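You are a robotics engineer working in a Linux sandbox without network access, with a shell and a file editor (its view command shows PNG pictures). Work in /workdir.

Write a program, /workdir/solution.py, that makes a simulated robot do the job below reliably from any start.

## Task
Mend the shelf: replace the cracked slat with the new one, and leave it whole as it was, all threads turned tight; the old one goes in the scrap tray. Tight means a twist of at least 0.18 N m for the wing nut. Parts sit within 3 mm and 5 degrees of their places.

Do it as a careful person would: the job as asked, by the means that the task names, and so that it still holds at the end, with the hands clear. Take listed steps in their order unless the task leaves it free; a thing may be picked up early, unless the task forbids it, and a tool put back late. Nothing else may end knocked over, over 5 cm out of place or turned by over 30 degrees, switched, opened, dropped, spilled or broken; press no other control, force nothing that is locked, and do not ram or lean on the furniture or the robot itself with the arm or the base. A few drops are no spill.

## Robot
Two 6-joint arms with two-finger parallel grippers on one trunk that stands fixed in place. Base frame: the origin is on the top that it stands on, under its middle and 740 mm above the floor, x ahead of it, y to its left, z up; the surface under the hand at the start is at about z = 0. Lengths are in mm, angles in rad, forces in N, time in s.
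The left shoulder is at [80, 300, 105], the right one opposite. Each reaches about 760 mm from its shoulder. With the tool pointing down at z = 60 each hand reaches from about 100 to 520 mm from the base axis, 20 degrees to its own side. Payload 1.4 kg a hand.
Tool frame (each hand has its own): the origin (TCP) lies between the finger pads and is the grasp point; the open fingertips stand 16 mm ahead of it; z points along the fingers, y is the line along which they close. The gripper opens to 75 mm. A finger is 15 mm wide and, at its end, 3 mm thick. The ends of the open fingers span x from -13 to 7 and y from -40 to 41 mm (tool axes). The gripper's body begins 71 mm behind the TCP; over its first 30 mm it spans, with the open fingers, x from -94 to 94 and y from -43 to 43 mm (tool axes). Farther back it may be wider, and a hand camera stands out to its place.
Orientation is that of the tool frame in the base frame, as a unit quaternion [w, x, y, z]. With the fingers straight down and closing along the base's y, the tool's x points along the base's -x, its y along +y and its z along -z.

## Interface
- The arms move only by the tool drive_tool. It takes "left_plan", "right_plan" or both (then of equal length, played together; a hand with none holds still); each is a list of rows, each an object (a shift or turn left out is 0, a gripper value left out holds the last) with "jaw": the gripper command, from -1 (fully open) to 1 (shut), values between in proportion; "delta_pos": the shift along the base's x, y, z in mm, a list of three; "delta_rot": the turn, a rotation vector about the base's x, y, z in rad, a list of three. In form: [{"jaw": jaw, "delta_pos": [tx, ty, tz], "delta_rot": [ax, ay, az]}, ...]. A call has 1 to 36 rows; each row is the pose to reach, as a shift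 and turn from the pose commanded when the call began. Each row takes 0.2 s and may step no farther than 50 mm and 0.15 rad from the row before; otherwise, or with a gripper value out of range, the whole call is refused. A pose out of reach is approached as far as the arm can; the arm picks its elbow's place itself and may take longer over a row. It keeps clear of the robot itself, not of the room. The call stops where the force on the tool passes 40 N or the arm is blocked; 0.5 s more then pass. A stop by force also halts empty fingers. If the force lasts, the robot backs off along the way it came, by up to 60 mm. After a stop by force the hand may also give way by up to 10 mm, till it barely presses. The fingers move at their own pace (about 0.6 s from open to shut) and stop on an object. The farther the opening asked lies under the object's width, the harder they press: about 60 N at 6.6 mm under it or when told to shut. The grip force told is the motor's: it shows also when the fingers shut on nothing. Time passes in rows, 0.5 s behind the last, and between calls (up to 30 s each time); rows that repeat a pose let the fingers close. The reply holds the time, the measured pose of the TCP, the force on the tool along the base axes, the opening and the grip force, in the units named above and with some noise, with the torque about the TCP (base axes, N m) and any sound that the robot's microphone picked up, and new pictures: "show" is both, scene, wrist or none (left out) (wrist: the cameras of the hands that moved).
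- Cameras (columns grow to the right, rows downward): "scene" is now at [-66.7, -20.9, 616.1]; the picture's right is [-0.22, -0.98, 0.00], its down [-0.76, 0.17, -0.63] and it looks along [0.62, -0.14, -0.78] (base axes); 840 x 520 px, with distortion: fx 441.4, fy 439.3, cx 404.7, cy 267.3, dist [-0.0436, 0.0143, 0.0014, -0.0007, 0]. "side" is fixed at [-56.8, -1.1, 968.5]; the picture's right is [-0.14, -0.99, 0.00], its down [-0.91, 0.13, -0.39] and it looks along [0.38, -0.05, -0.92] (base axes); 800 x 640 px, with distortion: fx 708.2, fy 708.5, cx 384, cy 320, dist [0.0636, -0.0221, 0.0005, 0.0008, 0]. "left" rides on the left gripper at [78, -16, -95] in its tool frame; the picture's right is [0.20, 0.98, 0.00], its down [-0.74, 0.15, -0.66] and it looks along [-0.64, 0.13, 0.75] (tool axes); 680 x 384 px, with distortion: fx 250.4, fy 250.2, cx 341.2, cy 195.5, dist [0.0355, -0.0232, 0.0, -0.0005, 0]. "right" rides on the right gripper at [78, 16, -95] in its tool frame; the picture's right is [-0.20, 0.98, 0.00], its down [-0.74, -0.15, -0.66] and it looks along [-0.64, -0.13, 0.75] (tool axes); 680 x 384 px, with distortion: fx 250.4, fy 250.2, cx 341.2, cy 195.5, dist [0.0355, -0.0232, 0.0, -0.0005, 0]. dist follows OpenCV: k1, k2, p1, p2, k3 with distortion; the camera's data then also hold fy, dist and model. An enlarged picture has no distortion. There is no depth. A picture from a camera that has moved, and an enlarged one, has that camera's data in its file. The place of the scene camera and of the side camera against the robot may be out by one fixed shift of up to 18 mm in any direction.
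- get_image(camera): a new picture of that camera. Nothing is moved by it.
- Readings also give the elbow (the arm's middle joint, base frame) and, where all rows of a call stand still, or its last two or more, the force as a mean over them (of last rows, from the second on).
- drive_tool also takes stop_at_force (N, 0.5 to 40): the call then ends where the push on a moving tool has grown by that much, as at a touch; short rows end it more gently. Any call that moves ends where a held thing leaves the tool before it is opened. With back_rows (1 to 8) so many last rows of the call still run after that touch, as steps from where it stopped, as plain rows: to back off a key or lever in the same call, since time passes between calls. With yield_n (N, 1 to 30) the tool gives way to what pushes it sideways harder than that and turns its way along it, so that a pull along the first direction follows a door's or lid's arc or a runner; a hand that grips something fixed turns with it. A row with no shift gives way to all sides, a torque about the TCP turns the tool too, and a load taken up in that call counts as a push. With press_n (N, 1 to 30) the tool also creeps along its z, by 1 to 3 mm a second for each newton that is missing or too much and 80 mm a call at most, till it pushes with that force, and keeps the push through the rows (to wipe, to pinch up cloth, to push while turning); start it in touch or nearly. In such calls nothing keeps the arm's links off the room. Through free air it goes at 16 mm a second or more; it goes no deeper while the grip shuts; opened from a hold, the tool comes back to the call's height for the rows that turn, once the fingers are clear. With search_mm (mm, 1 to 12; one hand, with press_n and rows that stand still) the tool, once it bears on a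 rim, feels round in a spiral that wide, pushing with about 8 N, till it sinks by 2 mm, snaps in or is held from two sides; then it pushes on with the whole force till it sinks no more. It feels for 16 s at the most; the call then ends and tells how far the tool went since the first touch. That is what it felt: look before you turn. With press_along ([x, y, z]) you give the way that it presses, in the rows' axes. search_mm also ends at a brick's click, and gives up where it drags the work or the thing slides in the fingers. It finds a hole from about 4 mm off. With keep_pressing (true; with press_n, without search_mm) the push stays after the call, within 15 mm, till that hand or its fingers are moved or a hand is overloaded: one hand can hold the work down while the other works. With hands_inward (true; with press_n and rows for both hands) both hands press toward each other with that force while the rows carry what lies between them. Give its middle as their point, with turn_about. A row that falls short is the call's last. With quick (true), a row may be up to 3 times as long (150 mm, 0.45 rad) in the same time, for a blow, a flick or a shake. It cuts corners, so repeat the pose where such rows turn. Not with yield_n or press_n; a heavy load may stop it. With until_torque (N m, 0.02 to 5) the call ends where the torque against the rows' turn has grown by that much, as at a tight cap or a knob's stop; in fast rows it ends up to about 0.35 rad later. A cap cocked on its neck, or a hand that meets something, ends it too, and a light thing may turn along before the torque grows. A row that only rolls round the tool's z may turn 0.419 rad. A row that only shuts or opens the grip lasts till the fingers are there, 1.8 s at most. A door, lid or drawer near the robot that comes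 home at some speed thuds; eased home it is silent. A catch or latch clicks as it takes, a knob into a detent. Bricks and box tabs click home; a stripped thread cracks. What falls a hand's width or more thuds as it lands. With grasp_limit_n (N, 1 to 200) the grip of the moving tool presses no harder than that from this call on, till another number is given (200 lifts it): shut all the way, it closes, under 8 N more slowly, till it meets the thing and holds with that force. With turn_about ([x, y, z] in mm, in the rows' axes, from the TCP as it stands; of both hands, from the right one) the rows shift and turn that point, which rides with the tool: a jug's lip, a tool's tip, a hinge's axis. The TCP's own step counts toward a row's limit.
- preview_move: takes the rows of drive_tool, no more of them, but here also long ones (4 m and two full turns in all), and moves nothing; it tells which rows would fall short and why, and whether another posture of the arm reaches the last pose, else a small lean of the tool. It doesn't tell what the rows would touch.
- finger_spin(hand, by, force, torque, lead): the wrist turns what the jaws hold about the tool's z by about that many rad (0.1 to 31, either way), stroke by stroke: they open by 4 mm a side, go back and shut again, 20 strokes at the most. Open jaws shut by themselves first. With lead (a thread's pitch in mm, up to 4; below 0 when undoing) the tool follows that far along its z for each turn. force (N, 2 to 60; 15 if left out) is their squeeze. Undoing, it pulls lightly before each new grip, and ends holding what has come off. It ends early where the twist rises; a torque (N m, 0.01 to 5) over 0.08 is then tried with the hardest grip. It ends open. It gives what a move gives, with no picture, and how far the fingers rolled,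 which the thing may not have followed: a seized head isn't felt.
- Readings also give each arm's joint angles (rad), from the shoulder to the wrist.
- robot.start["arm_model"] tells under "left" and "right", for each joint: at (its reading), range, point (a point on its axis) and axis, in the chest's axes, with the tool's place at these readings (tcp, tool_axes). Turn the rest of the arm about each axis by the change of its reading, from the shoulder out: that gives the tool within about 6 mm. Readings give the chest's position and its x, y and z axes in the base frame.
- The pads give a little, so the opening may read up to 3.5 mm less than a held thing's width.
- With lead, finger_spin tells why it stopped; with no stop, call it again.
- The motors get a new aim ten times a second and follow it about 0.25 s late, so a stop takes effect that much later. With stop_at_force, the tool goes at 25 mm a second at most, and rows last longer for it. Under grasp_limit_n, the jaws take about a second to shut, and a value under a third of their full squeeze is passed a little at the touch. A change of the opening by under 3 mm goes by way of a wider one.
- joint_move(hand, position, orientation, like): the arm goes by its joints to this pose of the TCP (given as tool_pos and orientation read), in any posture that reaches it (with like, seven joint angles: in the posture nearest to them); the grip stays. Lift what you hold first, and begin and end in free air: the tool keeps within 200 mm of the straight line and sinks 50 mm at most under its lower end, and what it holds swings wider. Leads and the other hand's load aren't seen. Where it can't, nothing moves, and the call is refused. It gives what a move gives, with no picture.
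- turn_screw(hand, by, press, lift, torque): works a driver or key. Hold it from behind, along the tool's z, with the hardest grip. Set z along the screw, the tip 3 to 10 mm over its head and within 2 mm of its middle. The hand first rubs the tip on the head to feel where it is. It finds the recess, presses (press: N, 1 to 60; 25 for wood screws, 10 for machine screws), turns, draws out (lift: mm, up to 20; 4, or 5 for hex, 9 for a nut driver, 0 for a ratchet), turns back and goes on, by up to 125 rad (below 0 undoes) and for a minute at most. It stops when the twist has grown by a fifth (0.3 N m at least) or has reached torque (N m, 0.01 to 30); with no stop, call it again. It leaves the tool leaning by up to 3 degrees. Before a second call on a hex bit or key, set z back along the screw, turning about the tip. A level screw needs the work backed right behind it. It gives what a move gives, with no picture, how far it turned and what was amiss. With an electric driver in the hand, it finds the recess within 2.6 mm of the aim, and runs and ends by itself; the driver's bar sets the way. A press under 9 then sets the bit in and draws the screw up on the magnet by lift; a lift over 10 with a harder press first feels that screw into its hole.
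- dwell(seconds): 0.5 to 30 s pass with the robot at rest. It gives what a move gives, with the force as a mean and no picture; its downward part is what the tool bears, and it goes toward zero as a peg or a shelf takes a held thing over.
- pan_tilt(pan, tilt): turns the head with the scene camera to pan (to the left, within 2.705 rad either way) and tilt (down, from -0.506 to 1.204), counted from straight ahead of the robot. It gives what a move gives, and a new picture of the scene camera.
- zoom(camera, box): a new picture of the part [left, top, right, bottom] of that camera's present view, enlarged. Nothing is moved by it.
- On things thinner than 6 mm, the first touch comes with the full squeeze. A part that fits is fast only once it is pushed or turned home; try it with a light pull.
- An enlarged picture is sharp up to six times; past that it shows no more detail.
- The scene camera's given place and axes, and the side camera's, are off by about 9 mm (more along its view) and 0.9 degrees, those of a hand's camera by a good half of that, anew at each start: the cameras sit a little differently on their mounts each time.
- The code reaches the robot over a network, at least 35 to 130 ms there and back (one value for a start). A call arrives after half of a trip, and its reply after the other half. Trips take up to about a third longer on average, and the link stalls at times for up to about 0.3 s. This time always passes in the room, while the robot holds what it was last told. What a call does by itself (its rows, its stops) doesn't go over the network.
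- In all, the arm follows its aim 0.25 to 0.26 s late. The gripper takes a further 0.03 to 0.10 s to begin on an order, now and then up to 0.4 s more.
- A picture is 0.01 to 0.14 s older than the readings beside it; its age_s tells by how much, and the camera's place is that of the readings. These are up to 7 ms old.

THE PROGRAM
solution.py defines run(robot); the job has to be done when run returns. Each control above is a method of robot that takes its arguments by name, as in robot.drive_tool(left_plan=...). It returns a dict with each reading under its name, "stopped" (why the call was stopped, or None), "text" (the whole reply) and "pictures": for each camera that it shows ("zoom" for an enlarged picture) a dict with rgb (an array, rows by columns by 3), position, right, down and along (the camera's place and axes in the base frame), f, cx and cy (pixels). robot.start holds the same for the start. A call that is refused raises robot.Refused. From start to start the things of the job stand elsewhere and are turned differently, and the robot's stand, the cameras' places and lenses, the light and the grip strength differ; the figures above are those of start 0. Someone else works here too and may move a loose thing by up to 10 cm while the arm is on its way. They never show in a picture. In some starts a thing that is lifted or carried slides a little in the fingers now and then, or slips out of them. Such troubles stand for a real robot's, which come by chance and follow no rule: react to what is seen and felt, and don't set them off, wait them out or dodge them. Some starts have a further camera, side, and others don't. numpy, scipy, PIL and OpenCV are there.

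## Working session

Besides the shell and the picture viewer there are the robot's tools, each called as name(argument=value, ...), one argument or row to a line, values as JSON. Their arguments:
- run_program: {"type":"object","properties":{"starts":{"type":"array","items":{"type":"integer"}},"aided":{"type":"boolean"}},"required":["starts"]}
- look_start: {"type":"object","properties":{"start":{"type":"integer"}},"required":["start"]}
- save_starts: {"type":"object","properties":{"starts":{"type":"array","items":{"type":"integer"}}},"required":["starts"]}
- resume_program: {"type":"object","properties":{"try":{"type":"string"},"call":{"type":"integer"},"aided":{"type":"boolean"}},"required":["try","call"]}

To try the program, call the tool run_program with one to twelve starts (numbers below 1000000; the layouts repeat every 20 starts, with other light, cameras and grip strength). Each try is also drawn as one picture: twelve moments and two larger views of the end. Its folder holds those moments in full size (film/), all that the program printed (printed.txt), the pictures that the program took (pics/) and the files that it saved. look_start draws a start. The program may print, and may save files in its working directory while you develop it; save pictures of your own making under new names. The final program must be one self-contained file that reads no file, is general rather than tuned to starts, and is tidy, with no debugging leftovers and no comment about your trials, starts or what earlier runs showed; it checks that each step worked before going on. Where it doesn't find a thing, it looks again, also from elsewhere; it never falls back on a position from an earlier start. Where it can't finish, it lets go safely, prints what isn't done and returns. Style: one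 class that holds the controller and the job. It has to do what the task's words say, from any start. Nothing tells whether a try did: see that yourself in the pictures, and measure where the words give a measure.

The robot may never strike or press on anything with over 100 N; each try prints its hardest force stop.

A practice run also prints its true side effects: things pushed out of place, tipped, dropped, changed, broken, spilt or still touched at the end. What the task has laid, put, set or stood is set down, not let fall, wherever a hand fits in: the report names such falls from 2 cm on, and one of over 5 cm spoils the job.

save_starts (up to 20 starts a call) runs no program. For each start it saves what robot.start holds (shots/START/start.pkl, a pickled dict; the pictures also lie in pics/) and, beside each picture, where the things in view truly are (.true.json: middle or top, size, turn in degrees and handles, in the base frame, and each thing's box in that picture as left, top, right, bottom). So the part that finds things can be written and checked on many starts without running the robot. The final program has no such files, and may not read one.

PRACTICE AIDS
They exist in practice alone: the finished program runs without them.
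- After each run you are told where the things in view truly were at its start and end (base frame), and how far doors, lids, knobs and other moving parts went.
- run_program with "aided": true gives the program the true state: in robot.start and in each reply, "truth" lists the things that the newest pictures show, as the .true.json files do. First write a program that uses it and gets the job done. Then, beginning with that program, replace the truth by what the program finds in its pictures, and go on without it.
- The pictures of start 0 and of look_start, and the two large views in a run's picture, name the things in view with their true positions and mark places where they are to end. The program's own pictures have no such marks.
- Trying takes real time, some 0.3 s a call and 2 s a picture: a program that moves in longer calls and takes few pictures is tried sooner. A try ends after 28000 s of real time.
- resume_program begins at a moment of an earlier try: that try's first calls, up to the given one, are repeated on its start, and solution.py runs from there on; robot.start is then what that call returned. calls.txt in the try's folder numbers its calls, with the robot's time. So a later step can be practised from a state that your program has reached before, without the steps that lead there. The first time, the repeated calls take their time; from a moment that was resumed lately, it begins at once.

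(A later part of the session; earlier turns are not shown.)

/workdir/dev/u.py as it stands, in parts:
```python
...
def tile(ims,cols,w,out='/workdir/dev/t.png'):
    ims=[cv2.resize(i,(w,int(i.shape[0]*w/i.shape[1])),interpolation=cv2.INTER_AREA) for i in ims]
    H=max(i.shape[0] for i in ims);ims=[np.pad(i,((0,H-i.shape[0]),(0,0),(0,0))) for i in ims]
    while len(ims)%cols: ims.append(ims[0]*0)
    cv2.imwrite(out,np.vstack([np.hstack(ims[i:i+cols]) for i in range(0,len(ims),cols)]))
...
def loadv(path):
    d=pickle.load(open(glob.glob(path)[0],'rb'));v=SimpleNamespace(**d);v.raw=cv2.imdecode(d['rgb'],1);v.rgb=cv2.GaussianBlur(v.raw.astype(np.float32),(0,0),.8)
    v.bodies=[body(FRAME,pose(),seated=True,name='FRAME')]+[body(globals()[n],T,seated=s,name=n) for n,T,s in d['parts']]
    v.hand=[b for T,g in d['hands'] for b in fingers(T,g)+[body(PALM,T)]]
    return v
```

```bash
cd /workdir && cat src/b_ctrl.py && cat dev/build.sh dev/dbg.py dev/x1.py dev/u.py
```

```text
# ---------------------------------------------------------------- the controller and the job

DOWN = np.diag([-1.0, 1.0, -1.0])
OPEN, FINGERTIP = 75.0, 16.0
JOINTS = [0, 1, 3, 4, 5, 6]
STICTION = np.array([0.012, 0.009, 0.009, 0.012, 0.012, 0.012])
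ERROR_SIGMA = np.r_[[0.03] * 6, 15, 15, 4, 0.01, 0.015, 0.02, 0.015, 0.01, 0.02, [1.0] * 3, [0.006] * 3]
PLAY_SIGMA = np.r_[0.7, 0.7, 0.5, [0.0025] * 3]


class Unfinished(Exception):
    """A step could not be done."""


def hand_axes(yaw, lean):
    """The tool pointing down, leaning towards its camera about the line of closing, then turned by yaw."""
    return rot_z(yaw) @ rot([0, -lean, 0]) @ DOWN


class ShelfMender:
    def __init__(self, robot):
        self.robot, self.readings = robot, dict(robot.start)
        self.base = pose()
        self.frame, self.table = body(FRAME, pose()), body(TABLE, pose())
        self.slats = [self.part("slat", SLAT, (0, y, POCKET_Z)) for y in SLAT_YS]
        self.battens = [self.part("batten", BATTEN, (s * STUD_X, 0, RAIL_Z)) for s in SIDES]
        self.collars = [self.part("collar", COLLAR, (s * STUD_X, 0, BATTEN_Z)) for s in SIDES]
        self.nuts = [self.part("wing nut", NUT, (s * STUD_X, 0, COLLAR_Z)) for s in SIDES]
        self.parts = self.slats + self.battens + self.collars + self.nuts
        self.arms = [self.make_arm(name) for name in ("right", "left")]

    @staticmethod
    def part(name, shape, home):
        return body(shape, pose(home), name=name, home=pose(home), seated=True)

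    # ------------------------------------------------------------ kinematics

    def make_arm(self, name):
        model = self.readings["arm_model"][name]
        chest = np.array(self.readings["chest position"])
        points, axes = np.array(model["point"])[JOINTS] + chest, np.array(model["axis"])[JOINTS]
        tool = pose(model["tcp"] + chest, np.transpose(model["tool_axes"]))
        wrist = points[5] + axes[5] * ((points[4] - points[5]) @ axes[5])
        arm = SimpleNamespace(
            name=name, foot=np.r_[points[0, :2], points[1, 2]], wrist=apply(inv(tool), wrist),
            links=[norm((points[1] - points[0])[:2]), *norm(np.diff([*points[1:4], wrist], axis=0), axis=1)],
            signs=np.sign(axes[range(6), [2, 1, 1, 1, 0, 2]]), errors=np.zeros(len(ERROR_SIGMA) + 6),
            doubt=np.diag(np.r_[ERROR_SIGMA, PLAY_SIGMA] ** 2), held=None, grip=None, gap=OPEN)
        ends = arm.signs[:, None] * (np.array(model["range"])[JOINTS] - np.array(model["at"])[JOINTS, None])
        arm.limits = np.sort(self.posture(arm, tool).angles[:, None] + ends, axis=1)
        arm.aim = arm.last_look = arm.rest = self.reading(arm)
        arm.lens = view_of(self.readings["pictures"][name])
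        arm.mount = inv(arm.aim) @ arm.lens.pose
        return arm

    def posture(self, arm, reading):
        """The joint angles, joint places and Jacobian that go with a tool pose as the motors read it."""
        tool = inv(self.base) @ reading
        offset, upper, fore, drop = arm.links
        wrist = apply(tool, arm.wrist) - arm.foot
        swing = np.arctan2(wrist[1], wrist[0])
        pitch, sway, roll = Rotation.from_matrix(rot_z(-swing) @ tool[:3, :3] @ DOWN).as_euler("YXZ")
        wrist = np.array([norm(wrist[:2]), 0, wrist[2]])
        knuckle = wrist + drop * np.array([np.sin(pitch), 0, np.cos(pitch)])
        span = np.hypot(knuckle[0] - offset, knuckle[2])
        bend = np.arccos(np.clip((span ** 2 - upper ** 2 - fore ** 2) / (2 * upper * fore), -1, 1))
        raising = np.arctan2(knuckle[0] - offset, knuckle[2]) - np.arctan2(fore * np.sin(bend), upper + fore * np.cos(bend))
        elbow = (offset + upper * np.sin(raising), 0, upper * np.cos(raising))
        plane = self.base @ pose(arm.foot, rot_z(swing))
        places = apply(plane, [(0, 0, 0), (offset, 0, 0), elbow, knuckle, wrist, wrist])
        axes = np.array([(0, 0, 1), *[(0, 1, 0)] * 3, (np.cos(pitch), 0, -np.sin(pitch))]) @ plane[:3, :3].T
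        axes = np.vstack([axes, -reading[:3, 2]])
        return SimpleNamespace(angles=np.array([swing, raising, bend, pitch - raising - bend, sway, roll]), places=places,
                               axes=axes, jacobian=np.c_[np.cross(axes, reading[:3, 3] - places), axes].T)

    def room(self, arm, target):
        """How far (rad) the nearest joint is from its end, or the elbow from straight, at a true tool pose."""
        angles = self.posture(arm, self.reading_for(arm, target, 1)).angles
        return min((angles - arm.limits[:, 0]).min(), (arm.limits[:, 1] - angles).min(), 0.5 * (angles[2] - 0.25))

    def error_terms(self, arm, reading):
        """How joint offsets, the stand's place, sag, the tool's seat and play each move the tool."""
        posture, tool = self.posture(arm, reading), reading[:3, 3]
        stand = np.r_[np.cross(np.eye(3), tool - posture.places[0]).T, np.eye(3)]
        moments = np.cross(apply(reading, (-40, 0, -110)) - posture.places, (0, 0, -1))
        sag = posture.jacobian * (moments * posture.axes).sum(1) / 250
        return np.c_[posture.jacobian, np.eye(6)[:, :3], stand, sag[:, [1, 2, 4]], np.kron(np.eye(2), reading[:3, :3]), np.eye(6)]

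    def reading(self, arm):
        w, x, y, z = self.readings[arm.name + "_orientation"]
        return self.base @ pose(self.readings[arm.name + "_tool_pos"], Rotation.from_quat([x, y, z, w]).as_matrix())

    def corrected(self, arm, reading):
        return nudged(reading, self.error_terms(arm, reading) @ arm.errors)

    def tool(self, arm):
        """Where the tool truly is, as far as is known."""
        return self.corrected(arm, self.reading(arm))

    def aimed(self, arm):
        """Where the tool would truly come to rest if nothing held it."""
        return self.corrected(arm, arm.aim)

    def reading_for(self, arm, target, rounds=3):
        reading = target
        for _ in range(rounds):
            reading = nudged(target, -self.error_terms(arm, reading) @ arm.errors)
        return reading

    def opening(self, arm):
        return self.readings[arm.name + "_finger_gap"]

    def force(self, arm):
        return np.array(self.readings[arm.name + "_ft_force"])

    # ------------------------------------------------------------ moving

    def send(self, arm, aims, gap=None, **options):
        """Plays poses, given as the motors should read them, as rows.  Returns why the robot stopped, if it did."""
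        arm.gap = arm.gap if gap is None else gap
        jaw = float(np.clip(1 - 2 * arm.gap / OPEN, -1, 1))
        for first in range(0, len(aims), 36):
            batch = aims[first:first + 36]
            steps = [step_between(arm.aim, aim).reshape(2, 3) @ self.base[:3, :3] for aim in batch]
            plan = [{"jaw": jaw, "delta_pos": shift.tolist(), "delta_rot": turn.tolist()} for shift, turn in steps]
            self.readings.update(self.robot.drive_tool(**{arm.name + "_plan": plan}, **options))
            arm.aim = self.reading(arm) if self.readings["stopped"] else batch[-1]
            if arm.held is not None:
                arm.held.pose = self.tool(arm) @ arm.grip
            if self.readings["stopped"]:
                return self.readings["stopped"]
        return None

    def path(self, arm, targets, pace=30.0, turning=0.14):
        """Rows that lead through true tool poses in straight lines."""
        aims = [arm.aim]
        for target in targets:
            start = aims[-1]
            step = step_between(start, self.reading_for(arm, target))
            count = int(max(norm(step[:3]) / pace, norm(step[3:]) / turning)) + 1
            aims += [nudged(start, step * (k + 1) / count) for k in range(count)]
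        return aims[1:]

    def shiver(self, arm, aim, size=1.0):
        """Rows that rock every joint less and less, so that friction leaves it where it is aimed."""
        swing = size * self.posture(arm, aim).jacobian @ (STICTION * (1, 1, -1, -1, -1, 1))
        return [nudged(aim, swing * share) for share in (1, -1, 0.85, -0.8, 0.7, -0.6, 0.5, -0.4, 0.2, 0)]

    def settle(self, arm, targets=(), pace=30.0, **options):
        """Moves through the targets and lets the joints come to rest free of friction."""
        aims = self.path(arm, targets, pace) or [arm.aim]
        return self.send(arm, aims + self.shiver(arm, aims[-1]), **options)

    def reach(self, arm, target, tolerance=0.6, pace=30.0, **options):
        """Brings the tool to a pose in free air."""
        for _ in range(3):
            stopped = self.settle(arm, [target], pace, **options)
            arm.aim = self.reading(arm)
            miss = step_between(self.tool(arm), target)
            if stopped or max(norm(miss[:3]), 100 * norm(miss[3:])) < tolerance:
                break
        return stopped

    # ------------------------------------------------------------ looking

    def hand_bodies(self, arm, tool=None):
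        tool = self.tool(arm) if tool is None else tool
        return [body(FINGERS[s], tool @ pose((0, s * self.opening(arm) / 2, 0))) for s in SIDES] + [body(PALM, tool)]

    def landmarks(self):
        return [self.frame] + [part for part in self.parts if part.seated]

    def bystanders(self, subjects):
        """Everything but the subjects: what may hide them or show behind them."""
        things = [self.frame, self.table] + self.parts + [b for arm in self.arms for b in self.hand_bodies(arm)]
        return [thing for thing in things if not any(thing is subject for subject in subjects)]

    def picture(self, camera, lens, point=None, enlarged=1.0):
        """A new view of a camera, enlarged round a point; lens is its whole view, truly placed."""
        if enlarged == 1.0:
            view = view_of(self.robot.get_image(camera=camera)["pictures"][camera])
        else:
            half = lens.size / enlarged / 2
            middle = np.clip(project(lens, point), half, lens.size - half)
            box = [int(edge) for edge in np.r_[middle - half, middle + half].round()]
            view = view_of(self.robot.zoom(camera=camera, box=box)["pictures"]["zoom"])
        view.pose = lens.pose
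        return view

    def hand_picture(self, arm, point=None, enlarged=1.0):
        arm.lens.pose = self.tool(arm) @ arm.mount
        return self.picture(arm.name, arm.lens, point, enlarged)

    @staticmethod
    def best_fit(view, subjects, others, pivot, prior, wide):
        """Fits the subjects' edges, after a search of the whole prior if it is wide."""
        starts = search_edges(view, subjects, others, pivot, prior) if wide else [np.zeros(6)]
        rough = max((fit_edges(view, subjects, others, pivot, prior, start, (10, 6, 4, 3)) for start in starts), key=lambda f: f.count)
        return fit_edges(view, subjects, others, pivot, prior, rough.step, (4, 3, 2.5))

    def calibrate_camera(self, arm):
        """Finds how the hand's camera truly sits, from the outline of the open fingers."""
        tool = self.tool(arm)
        view = self.hand_picture(arm, apply(tool, (0, 0, -15)), 1.6)
        fingers = [body(b.shape[:3], b.pose) for b in self.hand_bodies(arm)[:2]]
        fit = self.best_fit(view, fingers, [], tool[:3, 3], spread(8, (0.6, 0.3, 0.6), tool[:3, :3]), True)
        if fit.share > 0.55:
            arm.mount = inv(nudged(tool, fit.step)) @ view.pose
        return fit.share > 0.55

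    def look(self, arm, point=None, enlarged=1.0):
        """Takes a picture with the hand's camera and learns from the shelf in it where the hand truly is."""
        reading = self.reading(arm)
        travel = step_between(arm.last_look, reading)
        memory = 0.8 * np.exp(-norm(travel[:3]) / 100 - norm(travel[3:]))
        fading = np.r_[np.ones(len(ERROR_SIGMA)), np.full(6, memory)]
        arm.errors, arm.last_look = arm.errors * fading, reading
        arm.doubt = arm.doubt * np.outer(fading, fading) + np.diag(np.r_[0 * ERROR_SIGMA, PLAY_SIGMA] ** 2) * (1 - memory ** 2)
        view, terms = self.hand_picture(arm, point, enlarged), self.error_terms(arm, reading)
        prior, marks = terms @ arm.doubt @ terms.T, self.landmarks()
        arguments = view, marks, self.bystanders(marks), self.tool(arm)[:3, 3]
        fit = self.best_fit(*arguments, prior + spread(0.5, 0.1), np.trace(prior[:3, :3]) > 9)
        if fit.share < 0.5:
            fit = max(fit, self.best_fit(*arguments, prior + spread(3, 0.7), True), key=lambda f: f.count)
        view.placed = fit.share > 0.42 and fit.count > 60
        if view.placed:
            information = inv(inv(fit.information + 1e-3 * inv(prior)) + spread(0.1, 0.05))
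            arm.doubt = inv(inv(arm.doubt) + terms.T @ information @ terms)
            arm.errors = arm.errors - arm.doubt @ terms.T @ information @ fit.step
            view.pose = self.tool(arm) @ arm.mount
        if arm.held is not None:
            arm.held.pose = self.tool(arm) @ arm.grip
        return view

    def find_shelf(self, view):
        """The shelf's pose in the frame in which a head camera's view is told, or None."""
        marks = self.landmarks()
        region = (380, 0), (300, 500)
        score, guess = find_on_table(view, marks, 36, (135, 185), region, np.radians(np.arange(-30, 31, 5)))
        moved = [body(mark.shape, guess @ mark.pose) for mark in marks]
        fit = self.best_fit(view, moved, [], guess[:3, 3], spread(12, 2), True)
        return nudged(guess, fit.step) if score > 0.5 and fit.share > 0.35 else None
#!/bin/bash
# build.sh [debug-file]: concatenates src into core.py (final) and solution.py (with debug tail if given)
cd /workdir; cat src/[a-z]_*.py > core.py; cat core.py "$@" > solution.py; python3 -m py_compile solution.py


import pickle, time
np.set_printoptions(suppress=True, precision=1, linewidth=200)
DEG = np.array([1, 1, 1, 57.3, 57.3, 57.3])


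class Debug(ShelfMender):
    n = 0
    save = True

    def truth(self, name, near=None):
        T = self.readings.get('truth') or []
        if not hasattr(self, 'F0'):
            f = [t for t in self.robot.start.get('truth', []) if t['name'] == 'shelf frame']
            self.F0 = np.array(f[0]['centre']) * (1, 1, 0) if f else np.zeros(3)
        c = [(np.array(t['centre']) - self.F0, t['yaw'] + 90, t['tilt'], t['foot_top_z']) for t in T if name in t['name'] and 'centre' in t]
        if near is not None and c:
            return min(c, key=lambda a: norm(a[0][:2] - near[:2]))
        return c

    def picture(self, camera, lens, point=None, enlarged=1.0):
        robot, outer = self.robot, self

        class Tap:
            def __getattr__(s, k):
                def f(**kw):
                    r = getattr(robot, k)(**kw)
                    if 'truth' in r: outer.readings['truth'] = r['truth']
                    outer.raw = list(r['pictures'].values())[0]
                    return r
                return f
        self.robot = Tap()
        try:
            v = super().picture(camera, lens, point, enlarged)
        finally:
            self.robot = robot
        self.n += 1
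        v.n = self.n
        return v

    def dump(self, v, tag, arm=None):
        names = [k for k in globals() if k in ('FRAME', 'SLAT', 'OLD_SLAT', 'BATTEN', 'COLLAR', 'NUT', 'TRAY')]
        parts = [([k for k in names if globals()[k] is p.shape][0], p.pose, p.seated) for p in self.parts]
        d = dict(v.__dict__, rgb=cv2.imencode('.png', self.raw['rgb'])[1], parts=parts, hands=[(self.tool(a), self.opening(a)) for a in self.arms], truth=self.readings.get('truth'), F0=getattr(self, 'F0', None))
        pickle.dump(d, open(f'v{v.n:03d}_{tag}.pkl', 'wb'))

    def look(self, arm, point=None, enlarged=1.0):
        before = self.tool(arm)
        v = super().look(arm, point, enlarged)
        print(f'  look {v.n} {arm.name[0]} x{enlarged} {v.placed} surprise', step_between(before, self.tool(arm)) * DEG, 'at', self.tool(arm)[:3, 3])
        if self.save: self.dump(v, 'look', arm)
        return v


def at(p, yaw, lean, pad=(0, 0, 12)):
    return pose(p, hand_axes(np.radians(yaw), np.radians(lean))) @ pose(-np.array(pad, float))


def setup(m, a):
    T = m.find_shelf(view_of(m.readings['pictures']['scene']))
    m.base = inv(pose(T[:3, 3] * (1, 1, 0), rot_z(yaw_of(T))))
    for b in m.arms: b.aim = b.last_look = b.rest = m.reading(b)
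    print('cal', m.calibrate_camera(a), a.mount[:3, 3])
    for p, y, l in (((-60, -40, 135), 30, 15), ((0, 0, 115), 100, 15), ((-80, 0, 105), -30, 15)):
        m.settle(a, [at(p, y, l)]); m.look(a)


def run(robot):
    m = Debug(robot); a = m.arms[0]; m.truth('x'); setup(m, a)
    rng = np.random.default_rng(0)
    for size in (0, 0.6, 1, 1.5, 2.2):
        m.reach(a, at((0, 0, 95), 45, 20)); E = []; F = []
        for i in range(10):
            aim = nudged(m.reading_for(a, at((0, 0, 95), 45, 20)), np.r_[rng.normal(0, 3, 3), 0, 0, 0])
            m.send(a, [aim] + m.shiver(a, aim, size)); d = step_between(aim, m.reading(a))
            E.append(np.r_[d[:3], 1000 * np.linalg.solve(m.posture(a, aim).jacobian, d)]); F.append(m.force(a))
        print('shiver', size, np.std(E, 0), np.mean(F, 0), np.std(F, 0))
    N = np.array([-94, 0, 61.5])
    for y in (0, 45, 90):
        m.reach(a, at(N + (0, 0, 25), y, 20), gap=55); m.look(a, N, 2.0)
        m.reach(a, at(N, y, 20), gap=55); m.look(a, N, 2.0); m.dump(m.hand_picture(a, N, 5.0), 'nut')
    y0 = 90
    for k in range(18):
        m.reach(a, at(N, y0, 20), gap=52)
        m.send(a, [a.aim] * 6, gap=0, grasp_limit_n=30)
        g = m.opening(a)
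        st = m.send(a, m.path(a, [at(N, y, 20) for y in np.arange(y0 + 7.5, 150.1, 7.5)]))
        print(k, 'grip', g, m.opening(a), m.readings['right_grasp_force'], st, 'miss', step_between(at(N, 150, 20), m.tool(a)) * DEG, m.force(a), m.readings['right_wrist_torque'], [l for l in m.readings['text'].split('\n') if 'sound' in l])
        m.send(a, [a.aim] * 3, gap=52)
        m.send(a, m.path(a, [at(N, y, 20) for y in np.arange(142.5, -30.1, -7.5)])); y0 = -30
        m.look(a, N, 2.5); t = m.truth('nut', N); print('   nut', t, m.truth('collar', N))
        N[2] = t[3][0] + 7.5
        if t[2] > 8: break
import sys,pickle,time,json,glob,os
sys.path.insert(0,'/workdir')
from core import *
np.set_printoptions(suppress=True,precision=2,linewidth=170)
def toolpose(r,h):
    q=r[h+'_orientation'];return pose(r[h+'_tool_pos'],Rotation.from_quat([*q[1:],q[0]]).as_matrix())
def fingers(T,gap): return [body(FINGERS[s],T@pose((0,s*gap/2,0))) for s in SIDES]
def shelf():
    B=[body(FRAME,pose())]+[body(OLD_SLAT if y==-33 else SLAT,pose((0,y,20))) for y in SLAT_YS]
    for s in SIDES: B+=[body(BATTEN,pose((s*94,0,32))),body(COLLAR,pose((s*94,0,46))),body(NUT,pose((s*94,0,54)))]
    return B
TB=body(TABLE,pose())
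def overlay(v,subj,others,sc=1,spacing=4,gamma=1):
    im=cv2.resize((255*(v.rgb[:,:,::-1]/255)**gamma).astype(np.uint8),None,fx=sc,fy=sc,interpolation=cv2.INTER_CUBIC)
    P,_,_=visible_edges(v,subj,others,spacing)
    for u in (project(v,P)+.5)*sc-.5: cv2.circle(im,(int(round(u[0]*16)),int(round(u[1]*16))),10,(0,255,0),-1,cv2.LINE_AA,4)
    return im
def tile(ims,cols,w,out='/workdir/dev/t.png'):
    ims=[cv2.resize(i,(w,int(i.shape[0]*w/i.shape[1])),interpolation=cv2.INTER_AREA) for i in ims]
    H=max(i.shape[0] for i in ims);ims=[np.pad(i,((0,H-i.shape[0]),(0,0),(0,0))) for i in ims]
    while len(ims)%cols: ims.append(ims[0]*0)
    cv2.imwrite(out,np.vstack([np.hstack(ims[i:i+cols]) for i in range(0,len(ims),cols)]))
def loadpic(path):
    p=json.load(open(path[:-4]+'.json')); p={k:(np.array(v,float) if isinstance(v,list) else v) for k,v in p.items()}
    p['rgb']=cv2.imread(path)[:,:,::-1].copy(); return p
def loadv(path):
    d=pickle.load(open(glob.glob(path)[0],'rb'));v=SimpleNamespace(**d);v.raw=cv2.imdecode(d['rgb'],1);v.rgb=cv2.GaussianBlur(v.raw.astype(np.float32),(0,0),.8)
    v.bodies=[body(FRAME,pose(),seated=True,name='FRAME')]+[body(globals()[n],T,seated=s,name=n) for n,T,s in d['parts']]
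    v.hand=[b for T,g in d['hands'] for b in fingers(T,g)+[body(PALM,T)]]
    return v
```

View /workdir/start0/pics/000_scene.png

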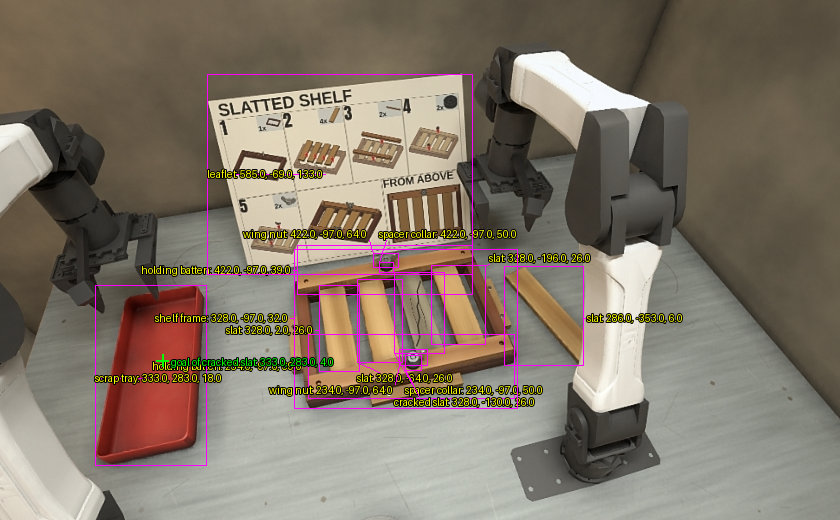

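View /workdir/start0/pics/000_side.png

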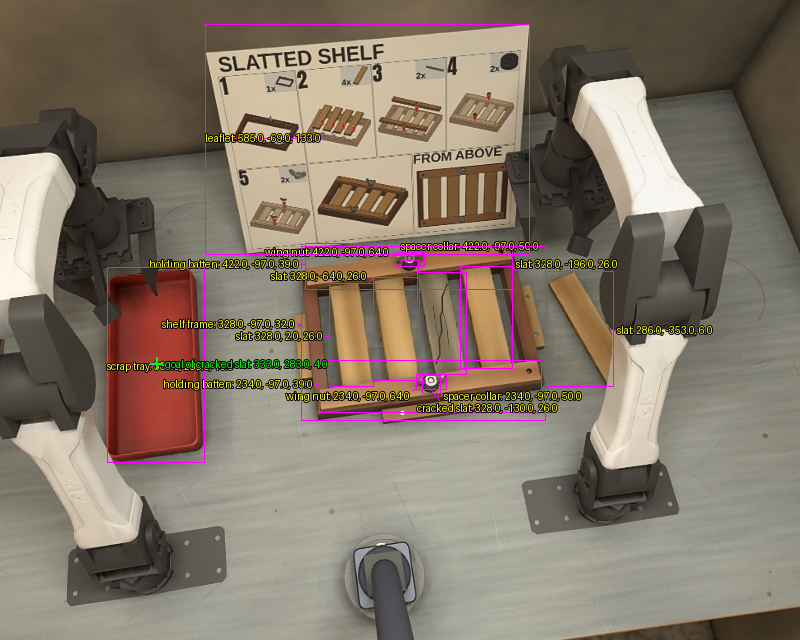

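```bash
cd /workdir && ls runs/005_start0 | head -80; ls runs/005_start0/film; cat shots/0/pics/*side*.true.json | head -c 6000; sed -n 1,200p runs/005_start0/printed.txt | cut -c1-260
```

```text
calls.txt
film
film.png
pics
printed.txt
solution.py
v002_look.pkl
v003_look.pkl
v004_look.pkl
v005_look.pkl
v006_look.pkl
v007_nut.pkl
v008_look.pkl
v009_look.pkl
v010_nut.pkl
v011_look.pkl
v012_look.pkl
v013_nut.pkl
v014_look.pkl
v015_look.pkl
v016_look.pkl
v017_look.pkl
v018_look.pkl
v019_look.pkl
v020_look.pkl
v021_look.pkl
v022_look.pkl
v023_look.pkl
v024_look.pkl
v025_look.pkl
v026_look.pkl
v027_look.pkl
v028_look.pkl
v029_look.pkl
v030_look.pkl
v031_look.pkl
00_0s.png
01_26s.png
02_59s.png
03_82s.png
04_104s.png
05_151s.png
06_193s.png
07_277s.png
08_348s.png
09_441s.png
10_610s.png
11_672s.png
{"time_s": 0.0, "things": [{"name": "slat", "centre": [328.0, 2.0, 26.0], "size": [44.0, 207.0, 12.0], "yaw": -90.0, "tilt": 0, "foot_top_z": [20.0, 32.0], "box": [329, 283, 373, 386]}, {"name": "slat", "centre": [328.0, -64.0, 26.0], "size": [44.0, 207.0, 12.0], "yaw": -90.0, "tilt": 0, "foot_top_z": [20.0, 32.0], "box": [373, 277, 419, 380]}, {"name": "slat", "centre": [286.0, -353.0, 6.0], "size": [44.0, 207.0, 12.0], "yaw": 105.0, "tilt": 0, "foot_top_z": [0.0, 12.0], "box": [547, 271, 613, 386]}, {"name": "slat", "centre": [328.0, -196.0, 26.0], "size": [44.0, 207.0, 12.0], "yaw": -90.0, "tilt": 0, "foot_top_z": [20.0, 32.0], "box": [460, 266, 512, 368]}, {"name": "holding batten", "centre": [234.0, -97.0, 39.0], "size": [304.0, 28.0, 14.0], "yaw": -90.0, "tilt": 0, "foot_top_z": [32.0, 46.0], "box": [319, 360, 541, 412]}, {"name": "spacer collar", "centre": [234.0, -97.0, 50.0], "size": [24.0, 24.0, 8.0], "yaw": -90.0, "tilt": 0, "foot_top_z": [46.0, 54.0], "box": [422, 375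, 440, 393]}, {"name": "holding batten", "centre": [422.0, -97.0, 39.0], "size": [304.0, 28.0, 14.0], "yaw": -90.0, "tilt": 0, "foot_top_z": [32.0, 46.0], "box": [305, 243, 512, 289]}, {"name": "spacer collar", "centre": [422.0, -97.0, 50.0], "size": [24.0, 24.0, 8.0], "yaw": -90.0, "tilt": 0, "foot_top_z": [46.0, 54.0], "box": [401, 260, 418, 271]}, {"name": "wing nut", "centre": [234.0, -97.0, 64.0], "size": [41.0, 17.0, 21.0], "yaw": -90.0, "tilt": 0, "foot_top_z": [54.0, 75.0], "box": [416, 374, 446, 389]}, {"name": "wing nut", "centre": [422.0, -97.0, 64.0], "size": [41.0, 17.0, 21.0], "yaw": -90.0, "tilt": 0, "foot_top_z": [54.0, 75.0], "box": [395, 252, 424, 266]}, {"name": "cracked slat", "centre": [328.0, -130.0, 26.0], "size": [44.0, 207.0, 12.0], "yaw": -90.0, "tilt": 0, "foot_top_z": [20.0, 32.0], "box": [417, 272, 466, 374]}, {"name": "scrap", "top": [333.0, 283.0, 4.0], "size": [114.0, 264.0], "yaw": -90.0}, {"name": "scrap tray", "centre": [333.0, 283.0, 18.0], "size": [120.0, 270.0, 35.0], "yaw": -90.0, "tilt": 0, "foot_top_z": [0.0, 35.0], "box": [107, 267, 204, 462]}, {"name": "shelf frame", "centre": [328.0, -97.0, 32.0], "size": [320.0, 220.0, 63.0], "yaw": -90.0, "tilt": 0, "foot_top_z": [0.0, 63.0], "box": [301, 246, 545, 420]}, {"name": "leaflet", "centre": [585.0, -69.0, 133.0], "size": [420.0, 193.0, 265.0], "yaw": -92.0, "tilt": 0, "foot_top_z": [0.0, 265.0], "box": [205, 24, 529, 254]}]}cal True [ 78.9  11.4 -83.4]
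  look 2 r x1.0 True surprise [-9.3 -5.8 -3.8 -1.2  2.5  0.6] at [-72.  -46.5 141.2]
  look 3 r x1.0 True surprise [-1.   0.2  0.7 -0.3 -0.3 -0.1] at [ -0.4  -3.1 126.6]
  look 4 r x1.0 True surprise [ 0.6 -1.4 -0.1 -0.4  0.1 -0. ] at [-81.7  -0.5 114.7]
shiver 0 [1.4 0.8 1.7 3.1 7.8 5.8 4.5 1.9 3.5] [-0.2  0.1 -0.2] [2.2 1.4 1.1]
shiver 0.6 [0.6 0.6 1.1 1.  5.  2.9 2.7 2.1 2.9] [ 0.4  0.3 -0.1] [1.5 1.2 0.7]
shiver 1 [0.4 0.7 0.6 1.8 3.1 2.7 3.5 1.5 2.4] [-0.5 -0.2 -0.4] [1.4 1.6 1.4]
shiver 1.5 [0.7 0.5 0.8 1.3 2.2 4.3 3.  1.6 2.4] [0.  0.2 0.1] [1.3 1.4 1.1]
shiver 2.2 [0.8 0.7 0.6 2.2 2.4 4.4 2.4 2.1 3.6] [-0.3 -0.1 -0.3] [1.7 1.5 1.5]
  look 5 r x2.0 True surprise [-0.7 -0.2  0.   0.1  0.3 -0.1] at [-98.6   0.2  97.8]
  look 6 r x2.0 True surprise [ 0.  -0.1  0.3  0.   0.  -0.1] at [-97.7  -0.1  73.2]
  look 8 r x2.0 True surprise [-0.1  0.7 -0.1  0.  -0.   0.3] at [-96.9  -2.6  97.5]
  look 9 r x2.0 True surprise [ 0.1 -0.  -0.3 -0.1 -0.  -0. ] at [-97.1  -3.7  71.1]
  look 11 r x2.0 True surprise [ 1.4  0.4 -1.  -0.  -0.2 -0.2] at [-93.   -3.3  97.1]
  look 12 r x2.0 True surprise [ 0.5  0.7 -0.1  0.   0.   0.1] at [-93.3  -3.8  72.4]
0 grip 16.1 16.1 29.1 None miss [ 0.6 -0.   0.5  0.3 -0.2 -0.8] [-0.9  0.   0. ] [-0.02, 0.1, -0.12] []
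  look 14 r x2.5 False surprise [-0.8 -0.6  0.8  0.   0.  -0. ] at [-99.2   0.7  73.5]
   nut (array([-94.,   0.,  65.]), 58.0, 0, [54.0, 75.0]) (array([-94.,   0.,  50.]), 0.0, 0, [46.0, 54.0])
1 grip 15.4 15.4 28.8 None miss [-1.8  0.6  0.4  0.1  0.3 -0.2] [-4.6 -3.4 -0.4] [0.12, -0.1, -0.07] []
  look 15 r x2.5 False surprise [-0. -0.  0.  0.  0. -0.] at [-98.1   2.8  73.1]
   nut (array([-94.,   0.,  65.]), 237.0, 0, [55.0, 76.0]) (array([-94.,   0.,  50.]), 0.0, 0, [46.0, 54.0])
2 grip 15.9 15.9 28.9 None miss [-2.2  0.9  1.1  0.5  0.4 -0.5] [-5.4 -3.4  0. ] [0.08, -0.1, -0.08] []
  look 16 r x2.5 False surprise [-0. -0.  0.  0.  0. -0.] at [-98.    2.   73.6]
   nut (array([-94.,   0.,  66.]), 54.0, 0, [55.0, 76.0]) (array([-94.,   0.,  50.]), 0.0, 0, [46.0, 54.0])
3 grip 15.9 15.6 28.6 None miss [-3.3  1.5  0.4  0.4  0.7 -0.4] [-2.3 -2.3  0. ] [0.1, -0.03, -0.06] []
  look 17 r x2.5 False surprise [-0. -0.  0.  0.  0. -0.] at [-98.    1.7  74.1]
   nut (array([-94.,   0.,  66.]), 230.0, 0, [56.0, 77.0]) (array([-94.,   0.,  50.]), 0.0, 0, [46.0, 54.0])
4 grip 15.7 14.9 29.6 None miss [-1.3  0.8  0.2 -0.4  0.6 -0.8] [-1.5 -0.6  0.1] [0.03, 0.0, -0.06] []
  look 18 r x2.5 False surprise [-0. -0.  0.  0.  0. -0.] at [-97.7   3.3  73.7]
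   nut (array([-94.,   0.,  67.]), 37.0, 0, [56.0, 77.0]) (array([-94.,   0.,  50.]), 0.0, 0, [46.0, 54.0])
5 grip 14.8 14.8 29.0 None miss [-2.3  1.1  0.3 -0.   0.9 -0.5] [-3.5 -2.  -0.6] [0.1, -0.07, -0.07] []
  look 19 r x2.5 False surprise [-0. -0.  0.  0.  0. -0.] at [-97.3   2.1  75.3]
   nut (array([-94.,   0.,  68.]), 216.0, 0, [57.0, 78.0]) (array([-94.,   0.,  50.]), 0.0, 0, [46.0, 54.0])
6 grip 14.9 14.9 28.8 None miss [-2.1  0.9  0.1  0.5  0.4 -0.2] [-2.7 -1.   0.7] [0.11, 0.0, -0.06] []
  look 20 r x2.5 False surprise [-0. -0.  0.  0.  0. -0.] at [-98.7   0.8  75.4]
   nut (array([-94.,   0.,  68.]), 36.0, 0, [58.0, 79.0]) (array([-94.,   0.,  50.]), 0.0, 0, [46.0, 54.0])
7 grip 14.8 14.8 29.3 None miss [-2.8  1.5  0.6  0.3  0.2 -0.3] [-2.9 -1.2  0.9] [0.01, -0.01, -0.05] []
  look 21 r x2.5 False surprise [-0. -0.  0.  0.  0. -0.] at [-99.5   1.4  77.2]
   nut (array([-94.,   0.,  69.]), 216.0, 0, [58.0, 79.0]) (array([-94.,   0.,  50.]), 0.0, 0, [46.0, 54.0])
8 grip 15.0 15.0 29.4 None miss [-2.4  0.5 -1.1 -0.2  0.7 -0.2] [-3.8 -3.2  0.8] [0.03, -0.07, -0.08] []
  look 22 r x2.5 False surprise [-0. -0.  0.  0.  0. -0.] at [-96.7   2.9  76.8]
   nut (array([-94.,   0.,  69.]), 36.0, 0, [59.0, 80.0]) (array([-94.,   0.,  50.]), 0.0, 0, [46.0, 54.0])
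9 grip 15.1 15.1 28.1 None miss [-1.8  0.2  0.3  0.5  0.6 -0.5] [-4.1 -3.8  0.7] [0.07, -0.06, -0.07] []
  look 23 r x2.5 False surprise [-0. -0.  0.  0.  0. -0.] at [-97.    0.5  77.7]
   nut (array([-94.,   0.,  70.]), 216.0, 0, [60.0, 81.0]) (array([-94.,   0.,  50.]), 0.0, 0, [46.0, 54.0])
10 grip 14.8 14.8 28.9 None miss [-2.7  1.1  0.8  0.7  0.1 -0.5] [-3.  -0.5  0.2] [-0.1, 0.04, -0.03] []
  look 24 r x2.5 False surprise [-0. -0.  0.  0.  0. -0.] at [-98.6   1.3  77.9]
   nut (array([-94.,   0.,  71.]), 36.0, 0, [60.0, 81.0]) (array([-94.,   0.,  50.]), 0.0, 0, [46.0, 54.0])
11 grip 14.9 14.9 28.7 None miss [-1.4  0.5  0.8  0.4  0.4 -0.3] [-4.6 -0.6 -0.2] [-0.01, -0.02, -0.12] []
  look 25 r x2.5 False surprise [-0. -0.  0.  0.  0. -0.] at [-98.3   1.5  79.2]
   nut (array([-94.,   0.,  71.]), 216.0, 0, [61.0, 82.0]) (array([-94.,   0.,  50.]), 0.0, 0, [46.0, 54.0])
12 grip 14.9 14.9 28.8 None miss [-1.9  0.9  0.4  0.3  0.5 -0.2] [-2.8 -1.9 -1.2] [0.06, 0.01, -0.11] []
  look 26 r x2.5 False surprise [-0. -0.  0.  0.  0. -0.] at [-98.4   0.8  80.5]
   nut (array([-94.,   0.,  72.]), 36.0, 0, [61.0, 82.0]) (array([-94.,   0.,  50.]), 0.0, 0, [46.0, 54.0])
13 grip 14.8 14.8 28.5 None miss [-2.1  0.9  0.2  0.   0.5 -0.5] [-3.  -1.2  0.2] [0.05, 0.05, -0.01] []
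  look 27 r x2.5 False surprise [-0. -0.  0.  0.  0. -0.] at [-98.9  -0.4  80.2]
   nut (array([-94.,   0.,  72.]), 216.0, 0, [61.0, 82.0]) (array([-94.,   0.,  50.]), 0.0, 0, [46.0, 54.0])
14 grip 14.7 14.7 28.6 None miss [-1.9  0.7  0.1  0.1  0.5 -0.4] [-1.9 -1.4 -0.1] [0.07, 0.06, -0.04] []
  look 28 r x2.5 False surprise [-0. -0.  0.  0.  0. -0.] at [-98.1   0.7  78.8]
   nut (array([-94.,   0.,  72.]), 38.0, 0, [61.0, 82.0]) (array([-94.,   0.,  50.]), 0.0, 0, [46.0, 54.0])
15 grip 14.8 14.8 28.5 None miss [-2.1  0.5  0.6  0.5  0.6 -0.2] [-2.5 -4.   0.1] [0.07, -0.01, 0.0] []
  look 29 r x2.5 False surprise [-0. -0.  0.  0.  0. -0.] at [-98.6   1.5  78.7]
   nut (array([-94.,   0.,  72.]), 216.0, 0, [61.0, 82.0]) (array([-94.,   0.,  50.]), 0.0, 0, [46.0, 54.0])
16 grip 14.8 14.7 28.1 None miss [-2.   1.3  0.9 -0.3  0.6 -0.2] [-2.9 -2.3 -2.4] [0.01, 0.04, 0.0] []
  look 30 r x2.5 False surprise [-0. -0.  0.  0.  0. -0.] at [-98.8   2.7  81.7]
   nut (array([-94.,   0.,  72.]), 37.0, 0, [61.0, 82.0]) (array([-94.,   0.,  50.]), 0.0, 0, [46.0, 54.0])
17 grip 14.7 14.7 28.7 None miss [-1.9  0.5  1.2  0.   0.4 -0.3] [-2.4 -2.3 -0.5] [0.09, -0.01, -0.07] []
  look 31 r x2.5 False surprise [-0. -0.  0.  0.  0. -0.] at [-97.5   2.2  79.4]
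   nut (array([-94.,  -1.,  72.]), 216.0, 0, [61.0, 82.0]) (array([-94.,   0.,  50.]), 0.0, 0, [46.0, 54.0])
```

```bash
cd /workdir && cat > dev/e11.py <<'E'
from u import *
ims=[]
for n in (2,3,4,6,9,12,10,13,27):
    v=loadv(f'runs/005_start0/v{n:03d}*'); ims.append(v.raw[:,:,::-1])
tile(ims,3,640)
E
python3 dev/e11.py; head -30 runs/005_start0/calls.txt | cut -c1-200
```

```text
1 1.6 s zoom
2 6.2 s drive_tool
3 6.3 s get_image
4 11.6 s drive_tool
5 11.7 s get_image
6 18.4 s drive_tool
7 18.5 s get_image
8 23.2 s drive_tool
9 26.0 s drive_tool
10 28.9 s drive_tool
11 31.6 s drive_tool
12 34.4 s drive_tool
13 37.2 s drive_tool
14 40.0 s drive_tool
15 42.8 s drive_tool
16 45.6 s drive_tool
17 48.3 s drive_tool
18 51.1 s drive_tool
19 53.9 s drive_tool
20 56.7 s drive_tool
21 59.5 s drive_tool
22 62.2 s drive_tool
23 65.0 s drive_tool
24 67.8 s drive_tool
25 70.6 s drive_tool
26 73.3 s drive_tool
27 76.1 s drive_tool
28 78.9 s drive_tool
29 81.7 s drive_tool
30 84.5 s drive_tool
```

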